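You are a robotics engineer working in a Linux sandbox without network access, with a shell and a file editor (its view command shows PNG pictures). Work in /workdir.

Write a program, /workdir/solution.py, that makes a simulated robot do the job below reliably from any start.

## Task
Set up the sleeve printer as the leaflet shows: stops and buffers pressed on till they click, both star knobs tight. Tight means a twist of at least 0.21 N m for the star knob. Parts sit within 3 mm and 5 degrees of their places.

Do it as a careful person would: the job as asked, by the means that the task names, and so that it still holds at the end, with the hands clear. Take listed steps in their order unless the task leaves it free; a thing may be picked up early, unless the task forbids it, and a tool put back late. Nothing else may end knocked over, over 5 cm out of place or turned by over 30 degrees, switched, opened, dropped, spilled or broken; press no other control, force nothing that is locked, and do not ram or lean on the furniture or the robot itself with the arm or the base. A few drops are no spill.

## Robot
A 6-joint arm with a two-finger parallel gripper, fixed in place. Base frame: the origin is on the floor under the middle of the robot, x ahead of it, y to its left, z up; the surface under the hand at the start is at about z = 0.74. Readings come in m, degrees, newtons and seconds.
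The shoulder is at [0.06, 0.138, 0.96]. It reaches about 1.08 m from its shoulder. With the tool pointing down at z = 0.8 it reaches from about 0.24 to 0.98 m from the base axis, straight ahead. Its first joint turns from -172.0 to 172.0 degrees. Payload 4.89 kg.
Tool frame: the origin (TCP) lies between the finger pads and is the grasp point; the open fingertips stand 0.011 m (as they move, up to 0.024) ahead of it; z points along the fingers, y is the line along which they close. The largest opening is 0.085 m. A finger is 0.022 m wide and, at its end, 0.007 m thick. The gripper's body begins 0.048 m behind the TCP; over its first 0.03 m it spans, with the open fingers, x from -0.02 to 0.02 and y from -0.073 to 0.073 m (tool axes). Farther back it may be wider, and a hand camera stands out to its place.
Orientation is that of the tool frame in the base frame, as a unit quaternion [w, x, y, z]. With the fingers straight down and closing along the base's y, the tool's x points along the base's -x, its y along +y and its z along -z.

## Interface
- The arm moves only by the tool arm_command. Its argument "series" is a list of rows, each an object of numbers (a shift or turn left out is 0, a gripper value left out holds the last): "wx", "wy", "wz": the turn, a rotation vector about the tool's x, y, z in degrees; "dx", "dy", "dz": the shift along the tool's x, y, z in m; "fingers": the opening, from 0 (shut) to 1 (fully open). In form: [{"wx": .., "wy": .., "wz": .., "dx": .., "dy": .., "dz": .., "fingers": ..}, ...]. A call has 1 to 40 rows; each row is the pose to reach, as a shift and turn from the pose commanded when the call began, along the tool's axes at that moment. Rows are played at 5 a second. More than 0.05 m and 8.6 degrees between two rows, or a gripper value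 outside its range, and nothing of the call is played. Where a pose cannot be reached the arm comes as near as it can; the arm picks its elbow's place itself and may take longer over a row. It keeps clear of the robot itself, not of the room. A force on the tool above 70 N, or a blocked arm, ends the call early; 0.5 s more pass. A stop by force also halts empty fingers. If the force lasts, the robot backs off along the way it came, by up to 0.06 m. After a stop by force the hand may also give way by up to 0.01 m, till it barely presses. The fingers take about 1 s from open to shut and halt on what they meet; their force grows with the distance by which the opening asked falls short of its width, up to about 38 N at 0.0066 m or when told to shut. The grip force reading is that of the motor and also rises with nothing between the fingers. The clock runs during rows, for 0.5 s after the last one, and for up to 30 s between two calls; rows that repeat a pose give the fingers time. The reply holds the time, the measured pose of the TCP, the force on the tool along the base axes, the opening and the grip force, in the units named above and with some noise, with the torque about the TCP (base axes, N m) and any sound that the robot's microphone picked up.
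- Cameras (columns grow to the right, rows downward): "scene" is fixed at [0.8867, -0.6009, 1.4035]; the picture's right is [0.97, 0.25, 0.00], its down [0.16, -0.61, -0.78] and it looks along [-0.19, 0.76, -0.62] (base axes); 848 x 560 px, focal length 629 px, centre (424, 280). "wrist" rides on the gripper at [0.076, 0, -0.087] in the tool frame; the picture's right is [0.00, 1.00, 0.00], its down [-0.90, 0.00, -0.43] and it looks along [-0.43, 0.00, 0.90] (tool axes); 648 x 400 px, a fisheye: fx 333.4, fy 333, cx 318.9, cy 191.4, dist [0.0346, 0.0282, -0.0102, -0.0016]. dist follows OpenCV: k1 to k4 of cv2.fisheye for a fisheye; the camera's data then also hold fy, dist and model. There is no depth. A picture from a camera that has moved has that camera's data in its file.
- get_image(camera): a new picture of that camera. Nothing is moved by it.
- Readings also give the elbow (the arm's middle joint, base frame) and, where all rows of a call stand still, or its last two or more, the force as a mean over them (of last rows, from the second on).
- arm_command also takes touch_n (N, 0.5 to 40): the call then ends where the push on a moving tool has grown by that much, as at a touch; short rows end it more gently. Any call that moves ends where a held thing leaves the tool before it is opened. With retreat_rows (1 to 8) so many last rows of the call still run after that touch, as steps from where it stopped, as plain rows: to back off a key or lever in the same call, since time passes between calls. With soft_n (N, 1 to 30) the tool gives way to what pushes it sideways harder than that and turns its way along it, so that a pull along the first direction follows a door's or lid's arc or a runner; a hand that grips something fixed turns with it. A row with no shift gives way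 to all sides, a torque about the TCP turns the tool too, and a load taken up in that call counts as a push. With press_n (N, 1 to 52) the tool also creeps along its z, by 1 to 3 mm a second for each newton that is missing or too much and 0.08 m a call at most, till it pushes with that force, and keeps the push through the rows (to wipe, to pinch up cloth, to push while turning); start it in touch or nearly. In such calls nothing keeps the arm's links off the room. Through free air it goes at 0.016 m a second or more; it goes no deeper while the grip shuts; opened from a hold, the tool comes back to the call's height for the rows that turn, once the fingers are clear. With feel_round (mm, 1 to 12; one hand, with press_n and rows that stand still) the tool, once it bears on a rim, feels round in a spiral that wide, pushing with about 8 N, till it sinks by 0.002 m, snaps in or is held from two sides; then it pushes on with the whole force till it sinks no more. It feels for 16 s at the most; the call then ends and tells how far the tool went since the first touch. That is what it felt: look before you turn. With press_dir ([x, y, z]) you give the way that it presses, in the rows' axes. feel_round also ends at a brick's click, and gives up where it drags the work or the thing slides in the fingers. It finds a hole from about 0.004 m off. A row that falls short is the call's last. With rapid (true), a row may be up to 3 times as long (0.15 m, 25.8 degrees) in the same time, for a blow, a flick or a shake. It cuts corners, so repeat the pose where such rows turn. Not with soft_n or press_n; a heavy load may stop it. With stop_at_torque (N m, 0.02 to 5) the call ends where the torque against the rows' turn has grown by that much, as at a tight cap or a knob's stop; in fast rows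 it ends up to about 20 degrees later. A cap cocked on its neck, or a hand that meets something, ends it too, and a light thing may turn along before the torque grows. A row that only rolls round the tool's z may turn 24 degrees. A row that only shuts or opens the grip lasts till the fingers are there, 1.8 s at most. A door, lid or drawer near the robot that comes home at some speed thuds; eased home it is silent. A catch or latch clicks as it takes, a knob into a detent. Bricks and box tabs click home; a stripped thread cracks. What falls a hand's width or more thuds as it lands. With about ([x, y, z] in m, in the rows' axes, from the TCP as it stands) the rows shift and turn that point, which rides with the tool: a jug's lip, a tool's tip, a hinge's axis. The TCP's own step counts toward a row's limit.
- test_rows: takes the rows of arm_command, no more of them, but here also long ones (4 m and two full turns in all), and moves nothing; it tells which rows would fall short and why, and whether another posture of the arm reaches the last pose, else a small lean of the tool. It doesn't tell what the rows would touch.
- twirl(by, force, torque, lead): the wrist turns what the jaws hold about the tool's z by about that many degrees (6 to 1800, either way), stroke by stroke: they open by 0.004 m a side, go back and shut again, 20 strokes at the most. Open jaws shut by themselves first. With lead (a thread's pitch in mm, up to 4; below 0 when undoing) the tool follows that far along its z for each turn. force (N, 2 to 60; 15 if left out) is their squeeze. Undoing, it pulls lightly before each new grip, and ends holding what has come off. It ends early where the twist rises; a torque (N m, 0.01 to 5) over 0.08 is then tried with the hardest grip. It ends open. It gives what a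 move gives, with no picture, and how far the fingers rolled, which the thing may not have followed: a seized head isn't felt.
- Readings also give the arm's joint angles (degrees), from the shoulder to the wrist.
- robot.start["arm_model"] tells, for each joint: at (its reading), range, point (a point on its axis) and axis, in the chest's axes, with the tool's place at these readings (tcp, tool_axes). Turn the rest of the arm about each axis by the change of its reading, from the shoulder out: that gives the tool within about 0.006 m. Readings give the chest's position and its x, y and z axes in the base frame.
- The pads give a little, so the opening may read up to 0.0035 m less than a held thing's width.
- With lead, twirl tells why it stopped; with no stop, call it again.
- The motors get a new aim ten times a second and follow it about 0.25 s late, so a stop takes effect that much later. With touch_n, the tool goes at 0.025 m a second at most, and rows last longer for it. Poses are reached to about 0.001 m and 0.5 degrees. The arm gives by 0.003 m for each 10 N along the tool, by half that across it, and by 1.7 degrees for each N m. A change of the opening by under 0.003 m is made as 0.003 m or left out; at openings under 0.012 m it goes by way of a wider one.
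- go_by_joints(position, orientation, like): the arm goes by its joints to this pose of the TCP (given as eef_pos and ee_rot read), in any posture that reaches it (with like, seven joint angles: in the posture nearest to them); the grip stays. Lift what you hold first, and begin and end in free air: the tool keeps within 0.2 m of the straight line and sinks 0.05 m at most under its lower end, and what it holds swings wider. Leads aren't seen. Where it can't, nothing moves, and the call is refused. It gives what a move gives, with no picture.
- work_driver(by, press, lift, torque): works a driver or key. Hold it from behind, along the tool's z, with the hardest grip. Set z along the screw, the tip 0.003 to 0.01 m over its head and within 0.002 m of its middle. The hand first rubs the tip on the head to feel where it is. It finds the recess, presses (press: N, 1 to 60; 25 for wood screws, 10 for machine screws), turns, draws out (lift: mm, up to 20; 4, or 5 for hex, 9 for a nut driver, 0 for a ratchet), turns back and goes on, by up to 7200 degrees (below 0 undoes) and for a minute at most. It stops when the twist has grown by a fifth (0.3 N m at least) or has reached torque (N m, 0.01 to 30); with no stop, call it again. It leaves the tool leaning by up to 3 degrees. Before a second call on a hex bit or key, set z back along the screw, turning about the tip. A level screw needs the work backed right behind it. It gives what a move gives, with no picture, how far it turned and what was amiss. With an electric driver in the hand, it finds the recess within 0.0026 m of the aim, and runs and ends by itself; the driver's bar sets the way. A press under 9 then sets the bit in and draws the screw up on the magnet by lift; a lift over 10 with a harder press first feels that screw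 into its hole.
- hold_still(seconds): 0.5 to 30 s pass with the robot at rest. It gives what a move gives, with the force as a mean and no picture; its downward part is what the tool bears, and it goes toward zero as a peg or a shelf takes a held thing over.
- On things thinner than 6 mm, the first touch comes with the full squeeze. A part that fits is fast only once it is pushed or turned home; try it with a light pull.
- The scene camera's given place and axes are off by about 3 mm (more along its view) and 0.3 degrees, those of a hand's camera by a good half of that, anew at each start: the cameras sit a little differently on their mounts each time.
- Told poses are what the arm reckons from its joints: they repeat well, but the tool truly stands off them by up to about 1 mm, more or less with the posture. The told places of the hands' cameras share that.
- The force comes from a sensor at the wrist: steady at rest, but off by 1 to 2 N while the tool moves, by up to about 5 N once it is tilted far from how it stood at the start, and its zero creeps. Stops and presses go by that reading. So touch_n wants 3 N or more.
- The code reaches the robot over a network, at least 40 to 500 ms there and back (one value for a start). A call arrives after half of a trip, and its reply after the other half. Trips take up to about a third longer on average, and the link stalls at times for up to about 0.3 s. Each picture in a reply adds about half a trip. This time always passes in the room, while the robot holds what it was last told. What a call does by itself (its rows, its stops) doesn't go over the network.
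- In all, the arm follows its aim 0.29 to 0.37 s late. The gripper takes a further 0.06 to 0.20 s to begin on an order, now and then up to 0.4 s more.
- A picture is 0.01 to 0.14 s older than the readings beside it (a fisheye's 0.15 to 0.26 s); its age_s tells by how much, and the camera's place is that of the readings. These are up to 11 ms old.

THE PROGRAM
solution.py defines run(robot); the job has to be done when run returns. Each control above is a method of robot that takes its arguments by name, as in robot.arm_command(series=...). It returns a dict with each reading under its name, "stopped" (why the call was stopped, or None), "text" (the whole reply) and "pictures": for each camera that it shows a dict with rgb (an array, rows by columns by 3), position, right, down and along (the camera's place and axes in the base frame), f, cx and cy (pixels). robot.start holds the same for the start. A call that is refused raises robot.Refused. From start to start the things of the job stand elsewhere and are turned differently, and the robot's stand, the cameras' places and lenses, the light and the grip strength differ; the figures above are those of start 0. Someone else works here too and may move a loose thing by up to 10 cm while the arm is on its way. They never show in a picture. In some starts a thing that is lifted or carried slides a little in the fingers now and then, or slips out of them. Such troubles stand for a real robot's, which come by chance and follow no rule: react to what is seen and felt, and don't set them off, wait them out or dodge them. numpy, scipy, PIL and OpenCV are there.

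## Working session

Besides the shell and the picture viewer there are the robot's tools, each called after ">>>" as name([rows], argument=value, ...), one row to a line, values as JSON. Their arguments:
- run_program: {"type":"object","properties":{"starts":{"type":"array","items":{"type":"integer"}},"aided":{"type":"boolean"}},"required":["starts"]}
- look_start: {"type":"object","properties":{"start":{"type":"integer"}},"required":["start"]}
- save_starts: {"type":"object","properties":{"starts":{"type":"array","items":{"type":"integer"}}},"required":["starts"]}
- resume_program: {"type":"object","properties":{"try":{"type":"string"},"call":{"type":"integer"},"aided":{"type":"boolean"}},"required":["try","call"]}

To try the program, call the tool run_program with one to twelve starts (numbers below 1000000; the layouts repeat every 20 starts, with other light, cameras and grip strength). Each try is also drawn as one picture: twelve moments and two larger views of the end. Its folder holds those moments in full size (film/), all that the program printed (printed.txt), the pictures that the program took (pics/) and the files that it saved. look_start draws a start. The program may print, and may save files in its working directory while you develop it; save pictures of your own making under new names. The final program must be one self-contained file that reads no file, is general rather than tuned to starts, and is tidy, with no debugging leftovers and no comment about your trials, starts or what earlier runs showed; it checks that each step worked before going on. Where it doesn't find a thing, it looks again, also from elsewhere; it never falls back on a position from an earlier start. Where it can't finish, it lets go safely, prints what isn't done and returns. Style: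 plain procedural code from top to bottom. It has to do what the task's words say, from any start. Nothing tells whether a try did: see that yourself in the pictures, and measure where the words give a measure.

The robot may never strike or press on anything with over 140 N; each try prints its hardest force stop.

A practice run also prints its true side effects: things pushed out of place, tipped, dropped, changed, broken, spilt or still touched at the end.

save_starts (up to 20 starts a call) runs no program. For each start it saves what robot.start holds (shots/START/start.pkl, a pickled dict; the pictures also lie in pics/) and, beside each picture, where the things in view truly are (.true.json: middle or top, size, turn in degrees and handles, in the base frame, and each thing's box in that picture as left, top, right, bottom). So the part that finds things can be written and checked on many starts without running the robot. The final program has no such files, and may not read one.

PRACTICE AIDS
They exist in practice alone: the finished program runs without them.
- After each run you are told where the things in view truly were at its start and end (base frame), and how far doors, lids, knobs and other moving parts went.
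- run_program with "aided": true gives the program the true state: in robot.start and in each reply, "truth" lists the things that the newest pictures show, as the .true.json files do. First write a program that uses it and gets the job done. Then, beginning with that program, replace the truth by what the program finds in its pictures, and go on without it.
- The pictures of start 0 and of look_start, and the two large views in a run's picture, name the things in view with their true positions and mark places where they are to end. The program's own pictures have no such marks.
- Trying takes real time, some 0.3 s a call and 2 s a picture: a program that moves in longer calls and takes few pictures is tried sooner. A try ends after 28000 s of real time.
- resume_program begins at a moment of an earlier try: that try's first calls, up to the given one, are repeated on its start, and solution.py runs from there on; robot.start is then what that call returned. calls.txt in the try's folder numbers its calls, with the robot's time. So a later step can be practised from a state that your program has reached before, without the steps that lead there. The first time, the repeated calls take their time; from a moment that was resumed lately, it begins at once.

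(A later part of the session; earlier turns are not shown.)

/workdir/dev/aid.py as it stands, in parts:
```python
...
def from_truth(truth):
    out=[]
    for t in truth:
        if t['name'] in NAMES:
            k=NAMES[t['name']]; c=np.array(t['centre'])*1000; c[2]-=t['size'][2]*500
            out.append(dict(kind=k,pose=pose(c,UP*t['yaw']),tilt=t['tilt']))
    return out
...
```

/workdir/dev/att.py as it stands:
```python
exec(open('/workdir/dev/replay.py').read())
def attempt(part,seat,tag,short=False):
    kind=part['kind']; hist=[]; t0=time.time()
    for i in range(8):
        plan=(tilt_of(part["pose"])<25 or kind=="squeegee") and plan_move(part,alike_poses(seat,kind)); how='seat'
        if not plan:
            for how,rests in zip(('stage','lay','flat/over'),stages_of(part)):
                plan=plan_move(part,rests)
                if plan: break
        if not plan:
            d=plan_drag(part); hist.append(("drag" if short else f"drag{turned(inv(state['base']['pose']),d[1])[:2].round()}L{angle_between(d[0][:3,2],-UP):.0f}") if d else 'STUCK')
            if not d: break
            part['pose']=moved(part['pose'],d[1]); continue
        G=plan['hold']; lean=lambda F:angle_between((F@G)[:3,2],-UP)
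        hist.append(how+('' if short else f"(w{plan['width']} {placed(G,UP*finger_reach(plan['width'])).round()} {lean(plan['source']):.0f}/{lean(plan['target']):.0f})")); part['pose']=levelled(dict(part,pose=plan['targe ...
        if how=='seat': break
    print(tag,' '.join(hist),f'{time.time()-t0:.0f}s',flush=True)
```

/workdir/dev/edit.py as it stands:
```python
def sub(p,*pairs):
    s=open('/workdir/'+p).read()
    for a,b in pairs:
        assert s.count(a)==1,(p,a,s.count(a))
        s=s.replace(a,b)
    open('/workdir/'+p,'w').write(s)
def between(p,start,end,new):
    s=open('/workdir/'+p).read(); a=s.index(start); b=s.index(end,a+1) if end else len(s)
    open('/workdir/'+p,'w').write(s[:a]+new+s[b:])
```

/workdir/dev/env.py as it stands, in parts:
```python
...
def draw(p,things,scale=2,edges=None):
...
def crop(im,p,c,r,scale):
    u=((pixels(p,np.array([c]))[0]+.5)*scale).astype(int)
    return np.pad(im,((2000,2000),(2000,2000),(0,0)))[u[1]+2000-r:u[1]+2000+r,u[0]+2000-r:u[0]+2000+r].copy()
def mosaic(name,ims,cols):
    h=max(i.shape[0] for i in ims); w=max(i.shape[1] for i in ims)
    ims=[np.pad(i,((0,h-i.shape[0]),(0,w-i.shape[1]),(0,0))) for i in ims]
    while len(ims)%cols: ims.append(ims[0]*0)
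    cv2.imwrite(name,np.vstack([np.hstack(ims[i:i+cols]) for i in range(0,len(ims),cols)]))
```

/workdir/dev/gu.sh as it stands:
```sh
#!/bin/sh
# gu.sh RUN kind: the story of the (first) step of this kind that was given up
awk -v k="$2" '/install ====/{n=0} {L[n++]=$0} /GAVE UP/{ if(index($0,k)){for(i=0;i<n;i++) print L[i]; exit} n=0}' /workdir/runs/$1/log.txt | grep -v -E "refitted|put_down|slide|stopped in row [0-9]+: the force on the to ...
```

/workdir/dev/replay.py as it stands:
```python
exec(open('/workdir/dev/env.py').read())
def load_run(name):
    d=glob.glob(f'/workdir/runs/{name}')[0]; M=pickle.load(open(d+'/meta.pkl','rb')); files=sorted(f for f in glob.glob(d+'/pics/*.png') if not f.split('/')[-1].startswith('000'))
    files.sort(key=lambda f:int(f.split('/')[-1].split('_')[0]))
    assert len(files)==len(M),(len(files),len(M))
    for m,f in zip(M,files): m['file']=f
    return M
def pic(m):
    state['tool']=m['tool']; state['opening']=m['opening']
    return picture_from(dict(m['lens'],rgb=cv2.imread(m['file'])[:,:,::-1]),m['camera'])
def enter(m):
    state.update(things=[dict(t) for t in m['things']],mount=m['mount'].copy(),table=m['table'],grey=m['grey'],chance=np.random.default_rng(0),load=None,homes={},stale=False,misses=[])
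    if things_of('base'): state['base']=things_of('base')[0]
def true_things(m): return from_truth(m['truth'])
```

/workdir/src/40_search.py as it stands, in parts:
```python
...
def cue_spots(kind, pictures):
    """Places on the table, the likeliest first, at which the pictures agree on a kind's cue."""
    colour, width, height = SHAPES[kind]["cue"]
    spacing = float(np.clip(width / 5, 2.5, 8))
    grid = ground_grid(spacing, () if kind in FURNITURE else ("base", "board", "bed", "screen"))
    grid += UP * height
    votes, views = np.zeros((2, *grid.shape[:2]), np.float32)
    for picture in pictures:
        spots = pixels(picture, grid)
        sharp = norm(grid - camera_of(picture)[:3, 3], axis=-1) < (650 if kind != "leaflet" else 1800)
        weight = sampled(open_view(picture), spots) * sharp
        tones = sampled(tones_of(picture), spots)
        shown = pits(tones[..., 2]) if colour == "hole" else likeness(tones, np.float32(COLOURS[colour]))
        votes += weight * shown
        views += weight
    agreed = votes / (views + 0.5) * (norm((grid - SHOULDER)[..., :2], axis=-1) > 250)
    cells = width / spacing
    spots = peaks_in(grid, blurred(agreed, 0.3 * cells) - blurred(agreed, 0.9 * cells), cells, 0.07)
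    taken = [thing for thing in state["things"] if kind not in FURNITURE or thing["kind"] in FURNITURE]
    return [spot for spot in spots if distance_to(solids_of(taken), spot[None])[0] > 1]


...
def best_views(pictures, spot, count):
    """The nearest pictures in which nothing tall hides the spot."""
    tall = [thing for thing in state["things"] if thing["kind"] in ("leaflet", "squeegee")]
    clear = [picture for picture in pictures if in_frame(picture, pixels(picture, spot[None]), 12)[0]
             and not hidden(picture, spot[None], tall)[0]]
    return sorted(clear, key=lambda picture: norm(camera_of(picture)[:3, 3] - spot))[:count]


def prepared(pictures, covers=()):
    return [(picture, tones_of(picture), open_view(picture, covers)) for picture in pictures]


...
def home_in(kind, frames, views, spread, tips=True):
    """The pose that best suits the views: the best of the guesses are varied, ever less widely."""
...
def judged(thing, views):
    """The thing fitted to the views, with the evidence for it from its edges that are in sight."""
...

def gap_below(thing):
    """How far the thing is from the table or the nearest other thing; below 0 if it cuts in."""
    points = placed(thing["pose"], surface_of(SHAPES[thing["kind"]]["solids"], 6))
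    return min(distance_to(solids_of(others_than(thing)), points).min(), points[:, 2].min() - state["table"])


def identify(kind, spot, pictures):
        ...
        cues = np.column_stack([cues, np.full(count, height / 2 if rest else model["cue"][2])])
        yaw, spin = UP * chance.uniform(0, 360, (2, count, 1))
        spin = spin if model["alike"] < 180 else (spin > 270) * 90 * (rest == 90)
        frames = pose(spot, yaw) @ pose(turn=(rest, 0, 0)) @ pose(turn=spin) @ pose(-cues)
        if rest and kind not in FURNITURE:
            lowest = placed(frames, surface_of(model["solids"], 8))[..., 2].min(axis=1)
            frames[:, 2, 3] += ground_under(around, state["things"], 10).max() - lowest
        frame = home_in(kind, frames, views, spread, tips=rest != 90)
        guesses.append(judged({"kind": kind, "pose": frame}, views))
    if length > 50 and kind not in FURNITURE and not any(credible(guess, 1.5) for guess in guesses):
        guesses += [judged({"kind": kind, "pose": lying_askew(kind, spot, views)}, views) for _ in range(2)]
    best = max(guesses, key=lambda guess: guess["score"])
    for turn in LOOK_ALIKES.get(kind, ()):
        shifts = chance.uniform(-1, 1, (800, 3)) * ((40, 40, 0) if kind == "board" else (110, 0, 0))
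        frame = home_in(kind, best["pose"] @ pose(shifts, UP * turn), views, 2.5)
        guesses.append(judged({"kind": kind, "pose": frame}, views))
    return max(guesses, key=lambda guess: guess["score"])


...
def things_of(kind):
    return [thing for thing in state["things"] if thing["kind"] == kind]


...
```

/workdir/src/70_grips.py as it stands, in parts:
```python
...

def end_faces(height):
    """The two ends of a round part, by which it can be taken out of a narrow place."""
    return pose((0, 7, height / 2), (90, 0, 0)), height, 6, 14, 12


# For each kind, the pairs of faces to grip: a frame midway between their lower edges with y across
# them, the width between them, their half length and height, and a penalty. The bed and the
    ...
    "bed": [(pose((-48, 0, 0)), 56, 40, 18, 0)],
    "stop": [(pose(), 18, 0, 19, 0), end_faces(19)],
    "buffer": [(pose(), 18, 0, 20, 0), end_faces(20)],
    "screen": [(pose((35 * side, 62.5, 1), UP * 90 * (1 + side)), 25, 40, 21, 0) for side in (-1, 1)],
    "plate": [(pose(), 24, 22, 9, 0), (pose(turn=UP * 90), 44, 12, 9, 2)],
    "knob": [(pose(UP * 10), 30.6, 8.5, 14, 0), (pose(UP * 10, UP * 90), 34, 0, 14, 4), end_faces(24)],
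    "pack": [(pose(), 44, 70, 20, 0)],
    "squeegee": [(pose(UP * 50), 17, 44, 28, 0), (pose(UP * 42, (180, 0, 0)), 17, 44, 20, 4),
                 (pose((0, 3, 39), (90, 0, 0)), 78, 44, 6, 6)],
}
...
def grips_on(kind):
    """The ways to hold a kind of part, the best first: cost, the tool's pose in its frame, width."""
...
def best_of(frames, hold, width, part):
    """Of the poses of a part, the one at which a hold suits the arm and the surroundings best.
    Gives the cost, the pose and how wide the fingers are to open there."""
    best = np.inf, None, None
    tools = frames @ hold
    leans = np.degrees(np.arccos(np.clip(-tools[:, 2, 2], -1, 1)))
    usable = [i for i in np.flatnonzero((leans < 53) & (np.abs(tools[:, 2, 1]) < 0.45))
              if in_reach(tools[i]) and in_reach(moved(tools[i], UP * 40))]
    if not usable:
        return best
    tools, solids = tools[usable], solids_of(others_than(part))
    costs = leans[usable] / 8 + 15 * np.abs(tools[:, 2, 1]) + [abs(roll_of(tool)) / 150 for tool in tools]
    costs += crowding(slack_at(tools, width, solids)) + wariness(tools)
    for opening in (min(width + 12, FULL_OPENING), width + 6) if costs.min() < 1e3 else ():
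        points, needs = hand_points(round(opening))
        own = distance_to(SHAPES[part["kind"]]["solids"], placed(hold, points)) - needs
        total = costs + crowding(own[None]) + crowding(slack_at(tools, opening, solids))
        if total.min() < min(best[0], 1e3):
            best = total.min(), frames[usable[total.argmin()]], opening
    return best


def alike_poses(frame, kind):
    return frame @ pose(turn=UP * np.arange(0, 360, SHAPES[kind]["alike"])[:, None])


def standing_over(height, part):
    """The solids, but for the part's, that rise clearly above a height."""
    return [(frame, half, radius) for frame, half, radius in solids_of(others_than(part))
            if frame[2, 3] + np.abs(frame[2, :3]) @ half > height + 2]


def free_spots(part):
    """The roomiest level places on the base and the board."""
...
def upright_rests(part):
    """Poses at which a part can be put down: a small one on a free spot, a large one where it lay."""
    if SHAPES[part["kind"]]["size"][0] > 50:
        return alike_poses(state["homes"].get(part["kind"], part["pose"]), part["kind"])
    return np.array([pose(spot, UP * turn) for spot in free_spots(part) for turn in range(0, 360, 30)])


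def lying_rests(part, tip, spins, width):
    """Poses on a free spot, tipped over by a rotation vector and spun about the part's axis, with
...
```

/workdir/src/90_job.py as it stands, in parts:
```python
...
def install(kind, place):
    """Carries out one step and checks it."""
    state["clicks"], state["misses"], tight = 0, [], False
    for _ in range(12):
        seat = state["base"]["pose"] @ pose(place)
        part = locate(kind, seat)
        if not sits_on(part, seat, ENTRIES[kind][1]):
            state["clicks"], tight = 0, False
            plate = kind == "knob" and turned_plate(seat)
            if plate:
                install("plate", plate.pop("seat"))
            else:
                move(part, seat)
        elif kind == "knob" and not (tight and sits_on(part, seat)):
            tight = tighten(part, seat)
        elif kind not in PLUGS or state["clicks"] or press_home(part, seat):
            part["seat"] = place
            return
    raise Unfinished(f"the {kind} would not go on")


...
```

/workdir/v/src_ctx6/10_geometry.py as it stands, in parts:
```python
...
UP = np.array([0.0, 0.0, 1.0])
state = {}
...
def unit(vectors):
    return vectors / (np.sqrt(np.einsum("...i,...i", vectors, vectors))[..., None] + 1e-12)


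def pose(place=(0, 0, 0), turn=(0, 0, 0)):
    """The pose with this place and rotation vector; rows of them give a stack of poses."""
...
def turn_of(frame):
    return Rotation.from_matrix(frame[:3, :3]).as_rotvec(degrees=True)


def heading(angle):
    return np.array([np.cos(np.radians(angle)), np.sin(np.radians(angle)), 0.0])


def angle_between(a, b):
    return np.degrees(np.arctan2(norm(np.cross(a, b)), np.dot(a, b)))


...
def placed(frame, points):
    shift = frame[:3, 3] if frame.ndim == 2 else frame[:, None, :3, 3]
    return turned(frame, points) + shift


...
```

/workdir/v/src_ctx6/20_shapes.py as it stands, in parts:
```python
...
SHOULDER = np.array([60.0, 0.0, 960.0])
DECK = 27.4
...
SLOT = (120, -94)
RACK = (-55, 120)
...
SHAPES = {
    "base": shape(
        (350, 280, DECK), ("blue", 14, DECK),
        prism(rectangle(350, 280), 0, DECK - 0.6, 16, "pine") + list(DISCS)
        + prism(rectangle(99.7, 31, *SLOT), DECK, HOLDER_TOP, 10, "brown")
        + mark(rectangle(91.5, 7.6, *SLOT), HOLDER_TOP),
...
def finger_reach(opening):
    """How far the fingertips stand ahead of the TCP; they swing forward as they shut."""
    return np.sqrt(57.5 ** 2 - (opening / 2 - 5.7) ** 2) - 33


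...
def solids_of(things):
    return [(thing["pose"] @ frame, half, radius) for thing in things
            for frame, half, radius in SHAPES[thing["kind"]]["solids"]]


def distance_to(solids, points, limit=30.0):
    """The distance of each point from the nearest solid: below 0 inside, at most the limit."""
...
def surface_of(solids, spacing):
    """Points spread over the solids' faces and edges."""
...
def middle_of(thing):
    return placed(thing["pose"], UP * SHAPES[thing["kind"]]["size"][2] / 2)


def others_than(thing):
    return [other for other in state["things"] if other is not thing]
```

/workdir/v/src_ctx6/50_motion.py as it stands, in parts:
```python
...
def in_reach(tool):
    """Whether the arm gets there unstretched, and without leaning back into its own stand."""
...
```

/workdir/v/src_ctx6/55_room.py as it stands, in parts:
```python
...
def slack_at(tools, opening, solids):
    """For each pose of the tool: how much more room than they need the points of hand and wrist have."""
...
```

```bash
cd /workdir && cat > dev/t20.py <<'EOF'
exec(open('/workdir/dev/replay.py').read())
ims=[]
for r,kind,a,b,rad,near in [('023_start122','squeegee',1324,1331,100,(900,-186)),('023_start116','squeegee',1313,1320,110,(676,68)),('023_start132','squeegee',1839,1846,110,(846,-61)),('023_start135','squeegee',0,99999,110,(837,-3)),('023_start141','squeegee',0,99999,110,(920,3)),('023_start150','squeegee',0,99999,110,(891,57)),('023_start150','buffer',628,652,70,(775,184)),('023_start137','buffer',868,1094,70,(767,-266)),('023_start118','pack',0,99999,170,(770,-34))]:
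    M=load_run(r); Q=[m for m in M if a<=m['n']<=b and m['camera']=='wrist']
    if b>9999: Q=[m for m in Q if m['label']=='measure '+kind][-12:]
    TT=[t for m in Q for t in from_truth(m['truth']) if t['kind']==kind]
    T=min(TT[::-1],key=lambda t:norm(middle_of(t)[:2]-near)); c=middle_of(T)
    enter(Q[-1]); print(r,placed(inv(state['base']['pose']),c).round(),T['tilt']); state['things']=[]; P=[pic(m) for m in Q[-60:]]; P=best_views(P,c,6)
    for p in P[:1]+P[2:3]:
        s=260/2/rad; ims.append(crop(draw(p,[],s),p,c,130,s))
mosaic('v/a.png',ims,6)
EOF
python3 dev/t20.py; for s in 135 141 150; do echo "=== $s"; W=150 dev/gu.sh 023_start$s squeegee | grep -v "False \[" | tail -n +2 | head -22; done; W=150 dev/gu.sh 023_start118 pack | grep -v "False \[" | head -24
```

```text
023_start122 [343.  25.  14.] 90
023_start116 [155. -54.  61.] 34
023_start132 [-74. 187.  23.] 112
023_start135 [ -33. -310.   14.] 90
023_start141 [274.  73.  25.] 104
023_start150 [365.  41.  15.] 90
023_start150 [193.  48.   9.] 88
023_start137 [427. -68.  36.] 88
023_start118 [292.  -8.  29.] 90
=== 135
1326 measure squeegee True [922.7 145.3 787.2] tilt 0.1 err [-0.3 0.3 -0.8] yaw -0.4 tilt 0.1/0 
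1326 plan_move tip [ 0. 0. 49.] w 17 open 29 lean 0/0 roll 46/-35 to [120. -94. 29.6] 
1334 pick True w 16.7 F [-1.0, 0.0, -0.1] off [ 0.1 -0. 0.3][0. 0.1 0. ] first 0.64 
1335 DROP squeegee 1 2 4 [ 133.8 -265.3 133.2][126.8 127.7 -0.1]
1337 travel FAILED goal [793.3 258.2 874.4][-68.2 166.4 -0. ] at [923.2 145.8 873.5][ 68.9 166.2 0. ] 
1390 survey missing [] (9s)
1406 measure squeegee True [888.8 106.2 763.6] tilt 104.3 err [-0.2 1.2 -0.4] yaw -0.0 tilt 104.3/104 
1406 plan_move tip [ 0. 4. 39.] w 78 open 85.3 lean 14/0 roll -136/-10 to [ -59.3 -337.3 14.1] 
1414 DROP squeegee 0 7 8 [ 79. -269. 63.2][-117. 122.2 -14.6]
1416 pick False w 0.0 F [-0.8, -0.3, 1.6] off [ 0.1 -0. 0.8][0. 0.1 0. ] first 0.73 
1435 measure squeegee True [889.6 108.9 764.2] tilt 105.2 err [0.6 0.9 0.2] yaw 0.2 tilt 105.2/104 
1435 plan_move tip [10.3 4. 39. ] w 78 open 85.3 lean 15/0 roll -137/-10 to [ -59.3 -337.3 14.1] 
1442 pick True w 77.9 F [-0.9, -0.5, 0.3] off [-0.6 0. 0.8][-0. -0.1 -0. ] first 0.65 
1469 measure squeegee True [836.2 -1.5 754.3] tilt 90.1 err [0.2 0.5 0.3] yaw 0.1 tilt 90.1/90 
1469 plan_move tip [ 0. 4. 39.] w 78 open 85.3 lean 0/0 roll -10/-10 to [ -59.3 -337.3 14.1] 
1477 pick True w 77.9 F [-0.8, -0.4, -0.6] off [-0.2 0. 0.3][-0. -0. -0.] first 0.58 
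1501 measure squeegee True [835.7 -2.6 754. ] tilt 90.0 err [-0.3 0.4 0. ] yaw -0.3 tilt 90.0/90 
1501 plan_move tip [ 0. 4. 39.] w 78 open 85.3 lean 0/0 roll -10/-10 to [ -59.3 -337.3 14.1] 
1509 pick True w 77.9 F [-0.8, -0.7, 0.1] off [ 0.2 -0. -0.3][-0. -0. 0.] first 0.71 
1533 measure squeegee True [836.8 -2. 754.2] tilt 90.1 err [-0.2 -0. 0.2] yaw 0.2 tilt 90.1/90 
1533 plan_move tip [ 0. 4. 39.] w 78 open 85.3 lean 0/0 roll -10/-10 to [ -59.3 -337.3 14.1] 
1544 pick True w 77.9 F [-0.8, -0.3, -0.3] off [-0.2 -0. -0.4][-0. -0.1 -0. ] first 0.61 
=== 141
1386 measure squeegee True [957.5 38.9 808.1] tilt 179.6 err [-0.5 -0.1 20.1] yaw -0.2 tilt 179.6/0 
1386 plan_move tip [ 0. 0. 43.] w 17 open 29 lean 0/0 roll 39/39 to [274.7 124.5 108.9] 
1393 pick True w 16.8 F [-1.7, -1.5, 1.2] off [0.5 0. 0.7][-0. 0.2 -0. ] first 0.53 
1405 measure squeegee True [956.9 40.4 808.1] tilt 179.1 err [-0.1 0.4 20.1] yaw -0.2 tilt 179.1/0 
1405 plan_move tip [ 0. 0. 43.] w 17 open 29 lean 1/1 roll 39/39 to [272.9 125. 108.8] 
1413 DROP squeegee 0 5 8 [273.3 125. 119.7][ 0.4 179.3 0.6]
1415 pick False w 0.0 F [-2.3, -1.8, 2.1] off [0.4 0. 0.2][-0. -0.2 -0. ] first 0.65 
1434 measure squeegee True [956.9 40.7 808.3] tilt 179.4 err [-0.1 -0.3 20.3] yaw -0.3 tilt 179.4/0 
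1434 plan_move tip [-30.8 0. 43. ] w 17 open 29 lean 1/1 roll 41/41 to [273.1 125.2 109.1] 
1441 pick True w 16.8 F [-1.9, -1.4, 1.3] off [-0.1 0. 0.3][-0. 0.1 -0. ] first 0.63 
1442 DROP squeegee 1 1 3 [243. 125.6 122.1][ 0. 179.6 0.7]
1444 travel FAILED goal [935. 62.6 859.9][ 69.1 165.6 0.4] at [935.4 62.2 860.8][ 68.7 165.9 0.7] 
1498 survey missing [] (6s)
1514 measure squeegee True [918.5 3.9 762.9] tilt 104.2 err [-0.5 0.9 -0.1] yaw 0.6 tilt 104.2/103 
1514 plan_move tip [ 0. 4. 39.] w 78 open 85.3 lean 14/14 roll -146/-146 to [272.6 110.4 34.2] 
1521 pick True w 78.0 F [-1.9, -2.3, 0.8] off [ 0.1 -0. 0.5][ 0. -0.2 -0. ] first 0.62 
1544 measure squeegee True [918.2 2.9 763. ] tilt 104.1 err [ 0.2 -0.1 -0. ] yaw 0.6 tilt 104.1/103 
1544 plan_move tip [ 0. 4. 39.] w 78 open 85.3 lean 14/14 roll -146/-146 to [273.1 109.5 34.2] 
1551 pick True w 78.0 F [-2.1, -1.6, 0.8] off [0.2 0. 0.5][-0. -0. -0.] first 0.60 
1574 measure squeegee True [917.9 2.8 763.5] tilt 104.2 err [-0.1 -0.2 0.5] yaw 0.5 tilt 104.2/103 
1574 plan_move tip [ 0. 4. 39.] w 78 open 85.3 lean 14/14 roll -146/-146 to [273.1 109.2 34.7] 
1583 pick True w 78.0 F [-1.9, -2.4, 0.6] off [-0.1 -0. 0.2][-0. -0.1 -0. ] first 0.69 
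=== 150
1855 measure squeegee True [887.2 180.3 787.3] tilt 0.2 err [ 0.2 0.3 -0.7] yaw -0.2 tilt 0.2/0 
1855 plan_move tip [ 0. 0. 49.] w 17 open 29 lean 0/0 roll 48/45 to [120. -94. 29.6] 
1862 pick True w 16.7 F [-0.5, 2.0, -1.8] off [-0.1 0. 0.5][-0. -0.2 0. ] first 0.68 
1864 DROP squeegee 2 5 14 [164.4 -29.8 165. ][ 0.6 -179.6 -0. ]
1866 travel FAILED goal [622.8 135.2 874.1][ -68.9 -166.1 -0.2] at [699.8 149.2 904.5][ -68.3 -166.3 0.4] 
1919 survey missing [] 
1935 measure squeegee True [910. 98.7 762.6] tilt 102.0 err [-0. 0.7 -0.4] yaw -0.7 tilt 102.0/104 
1940 {'press_n': 6} z 0.7872 F [-1.9, 2.7, 6.6] w 0.0 
1993 survey missing [] (9s)
2009 measure squeegee True [909.9 97.6 762.6] tilt 103.9 err [-0.1 0.6 -0.4] yaw -0.5 tilt 103.9/104 
2009 plan_move tip [30.8 1.5 39. ] w 78 open 85.3 lean 16/8 roll 165/-10 to [436. -37.4 14.3] 
2019 pick True w 78.1 F [-1.3, 0.0, -3.2] off [-0.7 0. -0. ][0. 0.1 0. ] first 0.73 
2021 DROP squeegee 2 2 18 [339.5 55.7 91.1][-144.4 -89. 16.1]
2023 travel FAILED goal [914.2 -9.6 796.7][ 0. 171.9 0. ] at [883.9 85.4 830.6][-164.6 -26.4 9.2] 
2076 survey missing [] 
2092 measure squeegee True [900.5 98.3 762.5] tilt 104.2 err [ 0.5 0.3 -1.5] yaw -0.5 tilt 104.2/104 
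2097 {'press_n': 6} z 0.7869 F [-3.5, 2.1, 5.0] w 0.0 
2149 survey missing [] 
2165 measure squeegee True [900.7 97.8 762.8] tilt 104.2 err [-0.3 -0.2 -1.2] yaw -0.7 tilt 104.2/104 
2171 {'press_n': 6} z 0.7865 F [0.0, 3.0, 4.4] w 0.0 
2189 measure squeegee True [901.1 74.5 755.4] tilt 92.3 err [0.1 0.5 1.4] yaw 0.5 tilt 92.3/90 
2194 {'press_n': 6} z 0.7865 F [1.4, 3.6, 5.8] w 0.0 
1131 install ======== knob done 
1140 measure pack True [944.9 -90.5 754.7] tilt 10.7 err [-0.1 0.5 -0.3] yaw -0.1 tilt 10.7/11 
1140 plan_move tip [0. 0. 4.5] w 44 open 56 lean 13/8 roll -60/51 to [-52. -94. 27.4] 
1146 reach_for FAILED [ -5. 0.3 -40.4][-0.2 0.2 -0. ] err [-1.1 71.5 4.7] yaw -2.1 tilt 10.7/0 
1146 pick False w 56.0 F [0.6, 0.6, 0.3] 
1198 survey missing [] 
1217 measure pack True [ 946.3 -161.9 749.8] tilt 0.5 err [ 0.3 0.1 -0.2] yaw 0.5 tilt 0.5/0 
1217 plan_move tip [0. 0. 3.] w 44 open 56 lean 0/0 roll -63/47 to [-52. -94. 27.4] 
1226 pick True w 43.9 F [0.7, 0.5, -1.0] off [-0.6 -0. 0.5][-0. 0.1 0. ] first 0.93 
1228 DROP pack 2 14 18 [238.4 -32.7 114.3][-64.6 167.4 -0.2]
1230 travel FAILED goal [465.4 151.2 811.9][ 68.8 166.3 -0.1] at [714.7 -11. 853.8][ 4.3 179.6 -0.5] 
1285 survey missing [] (17s)
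1301 measure pack True [769.9 -32. 767.7] tilt 90.0 err [-0.1 0. -0.3] yaw -0.2 tilt 90.0/90 
1317 measure pack True [769.6 -31.9 768.1] tilt 89.9 err [-0.4 0.1 0.1] yaw -0.2 tilt 89.9/90 
1333 measure pack True [769.8 -32.1 767.5] tilt 90.0 err [-0.2 -0.1 -0.5] yaw -0.2 tilt 90.0/90 
1349 measure pack True [769.9 -31.8 767.6] tilt 90.0 err [-0.1 0.2 -0.4] yaw -0.2 tilt 90.0/90 
1365 measure pack True [769.8 -32. 767.7] tilt 90.0 err [-0.2 -0. -0.3] yaw -0.2 tilt 90.0/90 
1381 measure pack True [769.7 -32.1 767.8] tilt 90.0 err [-0.3 -0.1 -0.2] yaw -0.2 tilt 90.0/90 
1397 measure pack True [769.9 -32.2 768.2] tilt 90.1 err [-0.1 -0.2 0.2] yaw -0.2 tilt 90.1/90 
1413 measure pack True [769.8 -31.9 768. ] tilt 90.0 err [-0.2 0.1 -0. ] yaw -0.2 tilt 90.0/90 
1429 measure pack True [769.9 -32. 768.1] tilt 90.0 err [-0.1 -0. 0.1] yaw -0.2 tilt 90.0/90 
1445 measure pack True [769.9 -32. 768.3] tilt 90.0 err [-0.1 -0. 0.3] yaw -0.2 tilt 90.0/90 
1445 GAVE UP the pack would not go on
```

View /workdir/v/a.png

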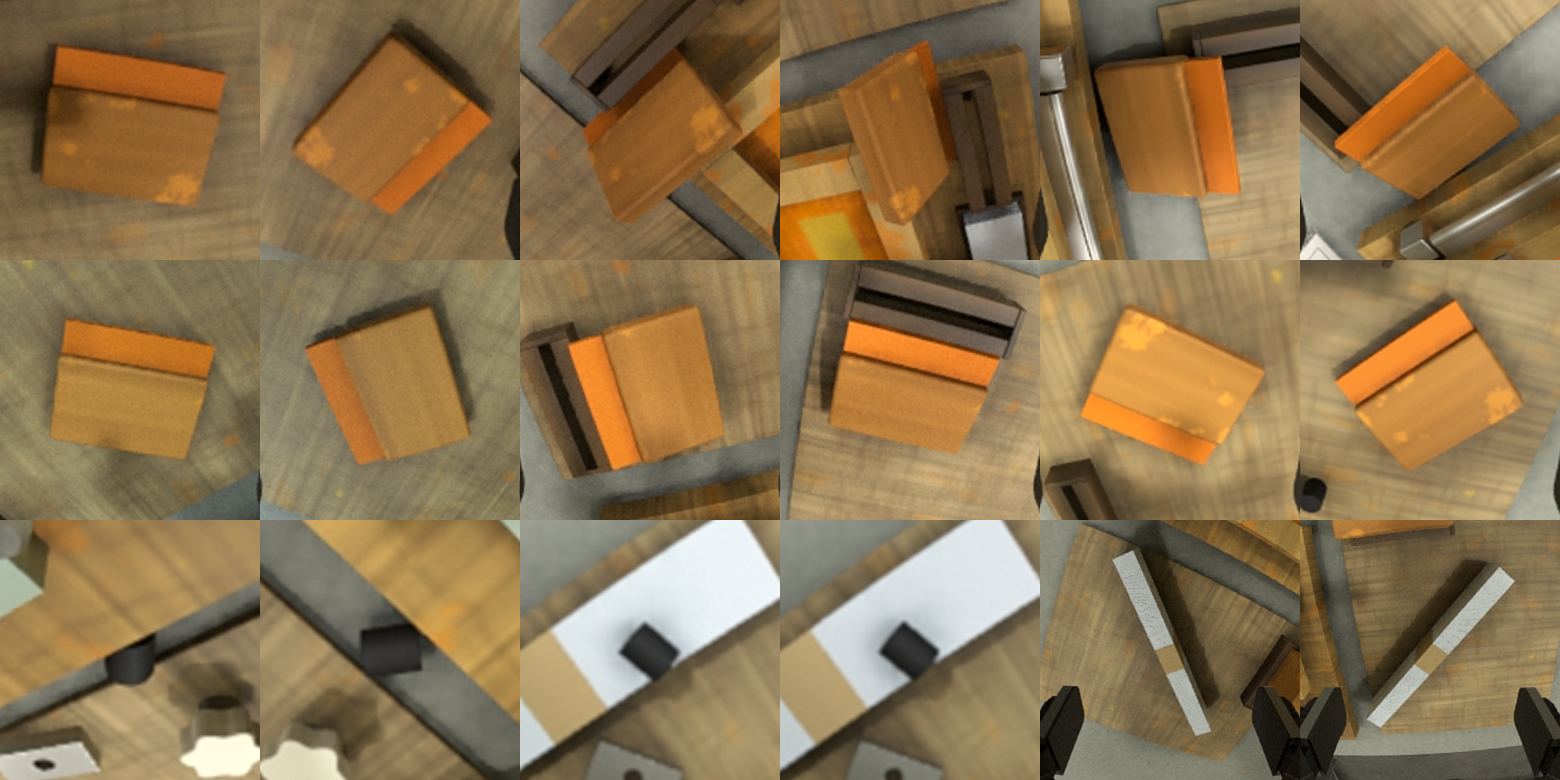

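```bash
cd /workdir && python3 - <<'EOF'
exec(open('dev/edit.py').read())
sub('src/40_search.py',
('''def gap_below(thing):''','''def twins_of(thing, views):
    """The squeegee's handle looks the same end for end; only the blade tells the two poses apart."""
    twin = {**thing, "pose": thing["pose"] @ pose(UP * 99.8, (180, 0, 0))}
    return [judged(twin, views)] if thing["kind"] == "squeegee" else []


def gap_below(thing):'''),
('''        guesses.append(judged({"kind": kind, "pose": frame}, views))
    return max(guesses, key=lambda guess: guess["score"])''','''        guesses.append(judged({"kind": kind, "pose": frame}, views))
    return max(guesses + twins_of(best, views), key=lambda guess: guess["score"])'''),
('''("base", "board", "bed", "screen"))''','''("base", "board", "bed", "screen", "pack"))'''))
sub('src/60_looking.py',
('''    best = max(guesses, key=lambda guess: guess["score"])
    best["credible"]''','''    best = max(guesses + twins_of(guesses[0], views), key=lambda guess: guess["score"])
    best["credible"]'''))
sub('src/70_grips.py',
('''        return alike_poses(state["homes"].get(part["kind"], part["pose"]), part["kind"])
''','''        home = state["homes"].get(part["kind"])
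        return [] if home is None else alike_poses(home, part["kind"])
'''))
sub('src/90_job.py',('for _ in range(12):','for _ in range(20):'))
EOF
cat > dev/t33.py <<'EOF'
exec(open('/workdir/dev/replay.py').read())
# twin test on every close measurement of the squeegee in the given runs
for r in sys.argv[1:]:
    M=load_run(r); Q=[m for m in M if m['label']=='measure squeegee']; seen=set(); out=[]
    for i in range(0,len(Q)-2):
        G=Q[i:i+3]
        if G[2]['n']-G[0]['n']>7: continue
        TT=[t for m in G for t in from_truth(m['truth']) if t['kind']=='squeegee']
        if len(TT)<3: continue
        enter(G[0]); L=things_of('squeegee')
        if not L: continue
        p=L[0]; c=middle_of(TT[0])
        if norm(middle_of(p)-c)>26 or norm(np.cross(unit(c-(G[0]['tool']@G[0]['mount'])[:3,3]),(G[0]['tool']@G[0]['mount'])[:3,2]))>.2: continue
        key=tuple((c/6).round())
        if key in seen: continue
        seen.add(key); V=prepared([pic(m) for m in G]); state['things']=others_than(p)
        a=judged({'kind':'squeegee','pose':home_in('squeegee',p['pose'][None],V,3)},V); b=twins_of(a,V)[0]
        if norm(middle_of(a)-c)>norm(middle_of(b)-c): a,b=b,a
        out.append(f"t{TT[0]['tilt']} e{norm(middle_of(a)-c):.0f} {a['score']:.0f}/{b['score']:.0f}"+(' WRONG' if b['score']>a['score'] else ''))
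    print(r,' | '.join(out),flush=True)
EOF
python3 dev/t33.py $(cd runs; ls -d 023_* 022_start11[2-9] 021_start10[0-5])
```

```text
021_start100 
021_start101 
021_start102 
021_start103 
021_start104 
021_start105 
022_start112 t0 e2 213/200 | t90 e1 211/161 | t90 e2 222/157 | t14 e2 214/201 | t0 e2 173/170
022_start113 t0 e1 201/198 | t0 e1 184/169
022_start114 t0 e2 205/191 | t0 e2 191/179
022_start115 t0 e2 208/196 | t63 e2 241/198
022_start116 t0 e1 202/193 | t123 e1 219/139 | t90 e1 212/166 | t90 e0 203/147
022_start117 t0 e1 205/194 | t0 e1 219/210 | t0 e1 180/158
022_start118 t0 e1 210/205 | t20 e2 204/161 | t0 e1 185/159
022_start119 t0 e1 219/204 | t0 e1 188/167
023_start113 t0 e1 203/196
023_start116 t0 e1 202/198 | t34 e1 210/192
023_start118 t0 e2 202/201 | t86 e1 229/167 | t90 e1 203/146 | t0 e1 179/157
023_start120 t0 e1 216/207
023_start122 t0 e1 216/198 | t90 e0 221/154 | t90 e11 -26/-14 WRONG | t90 e0 228/170 | t90 e0 208/167 | t90 e1 217/160 | t90 e1 214/153
023_start132 t0 e1 209/201 | t13 e1 222/195 | t112 e1 197/146
023_start135 t0 e1 218/211 | t104 e2 199/138 | t90 e1 186/157 | t90 e0 188/160
023_start137 t0 e1 205/195 | t90 e1 232/161 | t90 e0 222/160 | t90 e1 194/125 | t0 e2 170/151
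023_start139 t0 e1 214/199 | t90 e1 232/159 | t90 e1 191/139 | t0 e1 188/165
023_start141 t0 e1 211/195 | t0 e1 213/198 | t103 e1 223/153
023_start145 t0 e2 219/199 | t0 e2 219/202 | t13 e2 226/200 | t13 e4 87/54 | t0 e2 198/198
023_start150 t0 e1 205/202 | t104 e1 228/142 | t104 e2 220/147 | t90 e1 234/167 | t90 e0 239/152
```

```bash
cd /workdir && python3 - <<'EOF'
exec(open('dev/edit.py').read())
between('src/40_search.py','def twins_of','def gap_below','''def right_way_round(thing, views):
    """The squeegee's handle looks the same end for end. Its blade decides, and in doubt it is upright."""
    if thing["kind"] != "squeegee":
        return thing
    twin = judged({**thing, "pose": thing["pose"] @ pose(UP * 99.8, (180, 0, 0))}, views)
    return max(thing, twin, key=lambda one: one["score"] + 20 * one["pose"][2, 2])


''')
sub('src/40_search.py',('''    return max(guesses + twins_of(best, views), key=lambda guess: guess["score"])''','''    return right_way_round(max(guesses, key=lambda guess: guess["score"]), views)'''))
sub('src/60_looking.py',('''max(guesses + twins_of(guesses[0], views), key=lambda guess: guess["score"])''','''right_way_round(max(guesses, key=lambda guess: guess["score"]), views)'''))
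EOF
cat > dev/t34.py <<'EOF'
exec(open('/workdir/dev/att.py').read())
M=load_run('023_start135'); m=[m for m in M if m['n']>=1475][0]; enter(m); state['tool']=m['tool']
part=things_of('squeegee')[0]; seat=state['base']['pose']@pose((*SLOT,DECK+2.2)); state['homes']={}
print(free_spots(part))
R=lying_rests(part,(0,90,0),(0,180),17); print(len(R))
S=alike_poses(part['pose'],'squeegee')
for cost,hold,w in grips_on('squeegee'):
    if w!=78: continue
    a=best_of(S,hold,w,part); b=best_of(R,hold,w,part) if len(R) else (np.inf,)
    if a[0]<1e3 or b[0]<1e3: print(round(cost,1),placed(hold,UP*finger_reach(w)).round(),round(a[0],1),round(angle_between((a[1]@hold)[:3,2],-UP)) if a[1] is not None else '',round(b[0],1)) if (b[0]<1e3 or angle_between((a[1]@hold)[:3,2],-UP)>30) else 0
EOF
python3 dev/t34.py | head -40
```

```text
[array([836.28,  -1.99, 745.71]), array([800.87,  33.31, 745.71]), array([800.98, -37.4 , 745.71]), array([878.75, -30.2 , 745.71])]
68
6.0 [ 0.  4. 39.] inf  3.5
6.0 [ 0.  2. 39.] inf  3.9
6.0 [ 0.  0. 39.] inf  4.1
6.0 [ 0.  4. 39.] inf  2.7
6.0 [ 0.  2. 39.] inf  2.9
6.0 [ 0.  0. 39.] inf  2.9
6.0 [ 0.  4. 39.] inf  4.5
6.0 [ 0.  2. 39.] inf  4.3
6.0 [ 0.  0. 39.] inf  4.1
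6.0 [ 0.  4. 39.] inf  5.4
6.0 [ 0.  2. 39.] inf  5.1
6.0 [ 0.  4. 39.] inf  5.4
6.0 [ 0.  2. 39.] inf  5.1
6.0 [ 0.  4. 39.] inf  4.5
6.0 [ 0.  2. 39.] inf  4.3
6.0 [ 0.  0. 39.] inf  4.1
6.0 [ 0.  4. 39.] inf  2.7
6.0 [ 0.  2. 39.] inf  2.9
6.0 [ 0.  0. 39.] inf  2.9
6.0 [ 0.  4. 39.] inf  3.5
6.0 [ 0.  2. 39.] inf  3.9
6.0 [ 0.  0. 39.] inf  4.1
6.5 [ 0.  4. 39.] inf  6.6
6.5 [ 0.  4. 39.] inf  6.8
6.6 [-10.   4.  39.] inf  3.1
6.6 [-10.   2.  39.] inf  3.3
6.6 [-10.   0.  39.] inf  3.5
6.6 [10.  4. 39.] inf  3.8
6.6 [10.  2. 39.] inf  4.3
6.6 [10.  0. 39.] inf  4.5
6.6 [-10.   4.  39.] inf  1.8
6.6 [-10.   2.  39.] inf  1.9
6.6 [-10.   0.  39.] inf  1.9
6.6 [10.  4. 39.] inf  3.2
6.6 [10.  2. 39.] inf  3.3
6.6 [10.  0. 39.] inf  3.3
6.6 [-10.   4.  39.] inf  3.8
6.6 [-10.   2.  39.] inf  3.6
```

```bash
cd /workdir && grep -c right_way_round src/*.py && python3 - <<'EOF'
exec(open('dev/edit.py').read())
between('src/70_grips.py','def end_faces','# For each kind, the pairs','''def end_faces(height, half, depth, penalty):
    """A part's top and bottom as faces to grip while it lies on its side, with the hand either way round."""
    frame = pose((0, depth / 2, height / 2), (90, 0, 0))
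    return [(frame @ pose(turn=UP * turn), height, half, depth, penalty) for turn in (0, 180)]


''')
sub('src/70_grips.py',('end_faces(19)]','*end_faces(19, 6, 14, 12)]'),('end_faces(20)]','*end_faces(20, 6, 14, 12)]'),
('''(pose(UP * 10, UP * 90), 34, 0, 14, 4), end_faces(24)],''','''(pose(UP * 10, UP * 90), 34, 0, 14, 4),
             *end_faces(24, 6, 14, 12)],'''),
('''(pose((0, 3, 39), (90, 0, 0)), 78, 44, 6, 6)],''','''*end_faces(78, 44, 6, 6)],'''))
EOF
cat > dev/t29.py <<'EOF'
exec(open('/workdir/dev/att.py').read())
SQ=(120,-94,29.6)
for r,kind,n,near,place in [('023_start135','squeegee',1475,(837,-3),SQ),('023_start141','squeegee',1520,(920,3),SQ),('023_start116','squeegee',1322,(676,68),SQ),('023_start132','squeegee',1848,(846,-61),SQ),('023_start150','squeegee',1945,(910,98),SQ),('022_start115','squeegee',1140,(882,222),SQ),('022_start120','squeegee',1735,(651,81),SQ),('023_start150','buffer',510,(768,184),(-125,-24.5,27.4)),('023_start150','buffer',660,(775,184),(-125,-24.5,27.4)),('023_start118','pack',1305,(770,-32),(-52,-94,27.4))]:
    M=load_run(r); m=[m for m in M if m['n']>=n][0]; enter(m); state['tool']=m['tool']
    part=min(things_of(kind),key=lambda t:norm(middle_of(t)[:2]-near))
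    if kind=='squeegee' and 0: state['homes']={kind:things_of('board')[0]['pose']@pose((*RACK,8.2))}
    attempt(part,state['base']['pose']@pose(place),r+' '+kind)
EOF
python3 dev/t29.py
```

```text
src/10_geometry.py:0
src/20_shapes.py:0
src/30_vision.py:0
src/40_search.py:2
src/50_motion.py:0
src/55_room.py:0
src/60_looking.py:1
src/70_grips.py:0
src/80_handling.py:0
src/90_job.py:0
023_start135 squeegee flat/over(w78 [ 0.  4. 39.] 0/0) lay(w78 [10.  2. 39.] 45/45) seat(w17 [ 0.  0. 54.] 45/45) 8s
023_start141 squeegee flat/over(w78 [ 0.  4. 39.] 14/0) lay(w78 [ 0.  0. 39.] 45/45) seat(w17 [ 0.  0. 54.] 45/45) 10s
023_start116 squeegee STUCK 0s
023_start132 squeegee STUCK 3s
023_start150 squeegee lay(w78 [-21.   2.  39.] 47/45) seat(w17 [ 0.  0. 54.] 45/45) 5s
022_start115 squeegee STUCK 0s
022_start120 squeegee STUCK 0s
023_start150 buffer STUCK 11s
023_start150 buffer STUCK 11s
023_start118 pack STUCK 0s
```

```bash
cd /workdir && python3 - <<'EOF'
exec(open('dev/edit.py').read())
sub('src/70_grips.py',('(np.abs(tools[:, 2, 1]) < 0.45)','(np.abs(tools[:, 2, 1]) < 0.7)'))
EOF
python3 dev/t29.py; cat > dev/t30.py <<'EOF'
exec(open('/workdir/dev/att.py').read())
for r,kind,n,near in [('023_start150','buffer',510,(768,184)),('023_start150','buffer',660,(775,184)),('023_start132','squeegee',1848,(846,-61)),('023_start116','squeegee',1322,(676,68))]:
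    M=load_run(r); m=[m for m in M if m['n']>=n][0]; enter(m); state['tool']=m['tool']
    part=min(things_of(kind),key=lambda t:norm(middle_of(t)[:2]-near))
    print(r, (inv(state['base']['pose'])@part['pose'])[:3].round(2).tolist(), norm((middle_of(part)-SHOULDER)[:2]))
    others, middle = others_than(part), middle_of(part)
    points = placed(part["pose"], surface_of(SHAPES[part["kind"]]["solids"], 6))
    aside = norm((points - middle)[:, :2], axis=1)
    standing = standing_over(points[(2 * aside + points[:, 2]).argmin(), 2], part)
    for turn in range(0,360,90):
        along=heading(turn_of(state["base"]["pose"])[2] + turn); shifts = along * np.arange(0, 240, 15)[:, None]
        print(turn, distance_to(standing, points + shifts[:, None], 35).min(axis=1).round().astype(int))
    best={}
    for cost,hold,width in grips_on(kind):
        for F in alike_poses(part['pose'],kind):
            T=F@hold; lean=angle_between(T[:3,2],-UP)
            if lean<53 and in_reach(T):
                s=slack_at(T[None],min(width+6,85),solids_of(others)).min()
                key=(width,round(float(abs(T[2,1])),1))
                best[key]=max(best.get(key,(-99,)),(round(float(s),1),round(lean)))
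    print(best)
EOF
python3 dev/t30.py
```

```text
023_start135 squeegee flat/over(w78 [ 0.  4. 39.] 0/0) lay(w78 [10.  2. 39.] 45/45) seat(w17 [ 0.  0. 54.] 45/45) 9s
023_start141 squeegee flat/over(w78 [ 0.  4. 39.] 14/0) lay(w78 [ 0.  0. 39.] 45/45) seat(w17 [ 0.  0. 54.] 45/45) 11s
023_start116 squeegee seat(w17 [10.  0. 49.] 35/0) 4s
023_start132 squeegee STUCK 3s
023_start150 squeegee lay(w78 [-21.   2.  39.] 47/45) seat(w17 [ 0.  0. 54.] 45/45) 5s
022_start115 squeegee STUCK 2s
022_start120 squeegee STUCK 3s
023_start150 buffer STUCK 13s
023_start150 buffer STUCK 13s
023_start118 pack STUCK 0s
023_start150 [[-0.02, 0.7, 0.72, 180.7], [0.01, 0.72, -0.7, 50.55], [-1.0, -0.0, -0.02, 9.56]] 731.8013881766415
0 [ 0 -2 -2 -2 -4 -2 -2 -2 -2 -2 -2 -2 -2 -2 -9 -9]
90 [ 0  0  0  0  0  0  0  6  7 17 28 35 35 35 35 35]
180 [  0 -12 -12 -12 -12 -12 -12 -12 -12 -12 -12 -12 -12 -12 -12 -12]
270 [ 0  0  0  0  0  0  0  0  0  0  0  0  0  7 17 28]
{(18, 0.0): (-3.6, 46), (18, 0.3): (-5.5, 22), (18, 0.5): (-8.6, 42), (18, 0.7): (-16.1, 45), (20, 0.0): (-5.1, 15)}
023_start150 [[0.02, 0.59, 0.81, 184.46], [-0.01, 0.81, -0.59, 54.07], [-1.0, -0.0, 0.02, 9.2]] 738.1182115097188
0 [ 2 -2 -2 -4 -4 -2 -2 -2 -2 -2 -2 -3 -2 -4 -9 -9]
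90 [ 2  2  2  2  2  2  2  2  7 16 28 35 35 35 35 35]
180 [  2 -10 -12 -12 -12 -12 -12 -12 -12 -12 -12 -12 -12 -12 -12 -12]
270 [ 2  2  2  2  2  2  2  2  2  2  2  2  2  2 10 22]
{(18, 0.0): (-2.0, 1), (18, 0.3): (-2.3, 20), (18, 0.5): (-6.1, 42), (18, 0.7): (-15.5, 45), (20, 0.0): (-4.0, 15)}
023_start132 [[-0.99, -0.04, 0.09, -77.35], [-0.1, 0.39, -0.91, 222.66], [0.0, -0.92, -0.39, 38.46]] 788.3214713815626
0 [-1  0  3  3  3  3  3  3  3  3  3  3  3  3  3  3]
90 [-1 -5 -5 -4 -4 -5 -5 -5 -4 -3 -3  7 22 35 35 35]
180 [-1 -2 -4 -3 -5 -3 -5  0 -3 -4 -5 -5 -4 -3 -2 -1]
270 [ -1 -11 -12 -13 -13 -13 -13 -13 -13 -13 -13 -13 -13 -13 -13 -13]
{(78, 0.4): (-11.4, 23)}
023_start116 [[1.0, -0.01, 0.0, 154.94], [0.01, 0.82, 0.57, -76.4], [-0.01, -0.57, 0.82, 29.37]] 619.8632699074558
0 [ 0  0  0  0  0 15 30 35 35 35 35 35 35 35 35 35]
90 [ 0 -8 -9 -9 -9 -9 -9 -9 -9 -9 -9 -9 -4 -7 -4  7]
180 [ 0  0  0  0 -4 -4 -4 -4 -4 -4 -4 -4 -4 -4 -4 -4]
270 [ 0 -5 -5 -4  1 11 20 29 35 35 35 35 35 35 35 35]
{(17, 0.6): (14.8, 45)}
```

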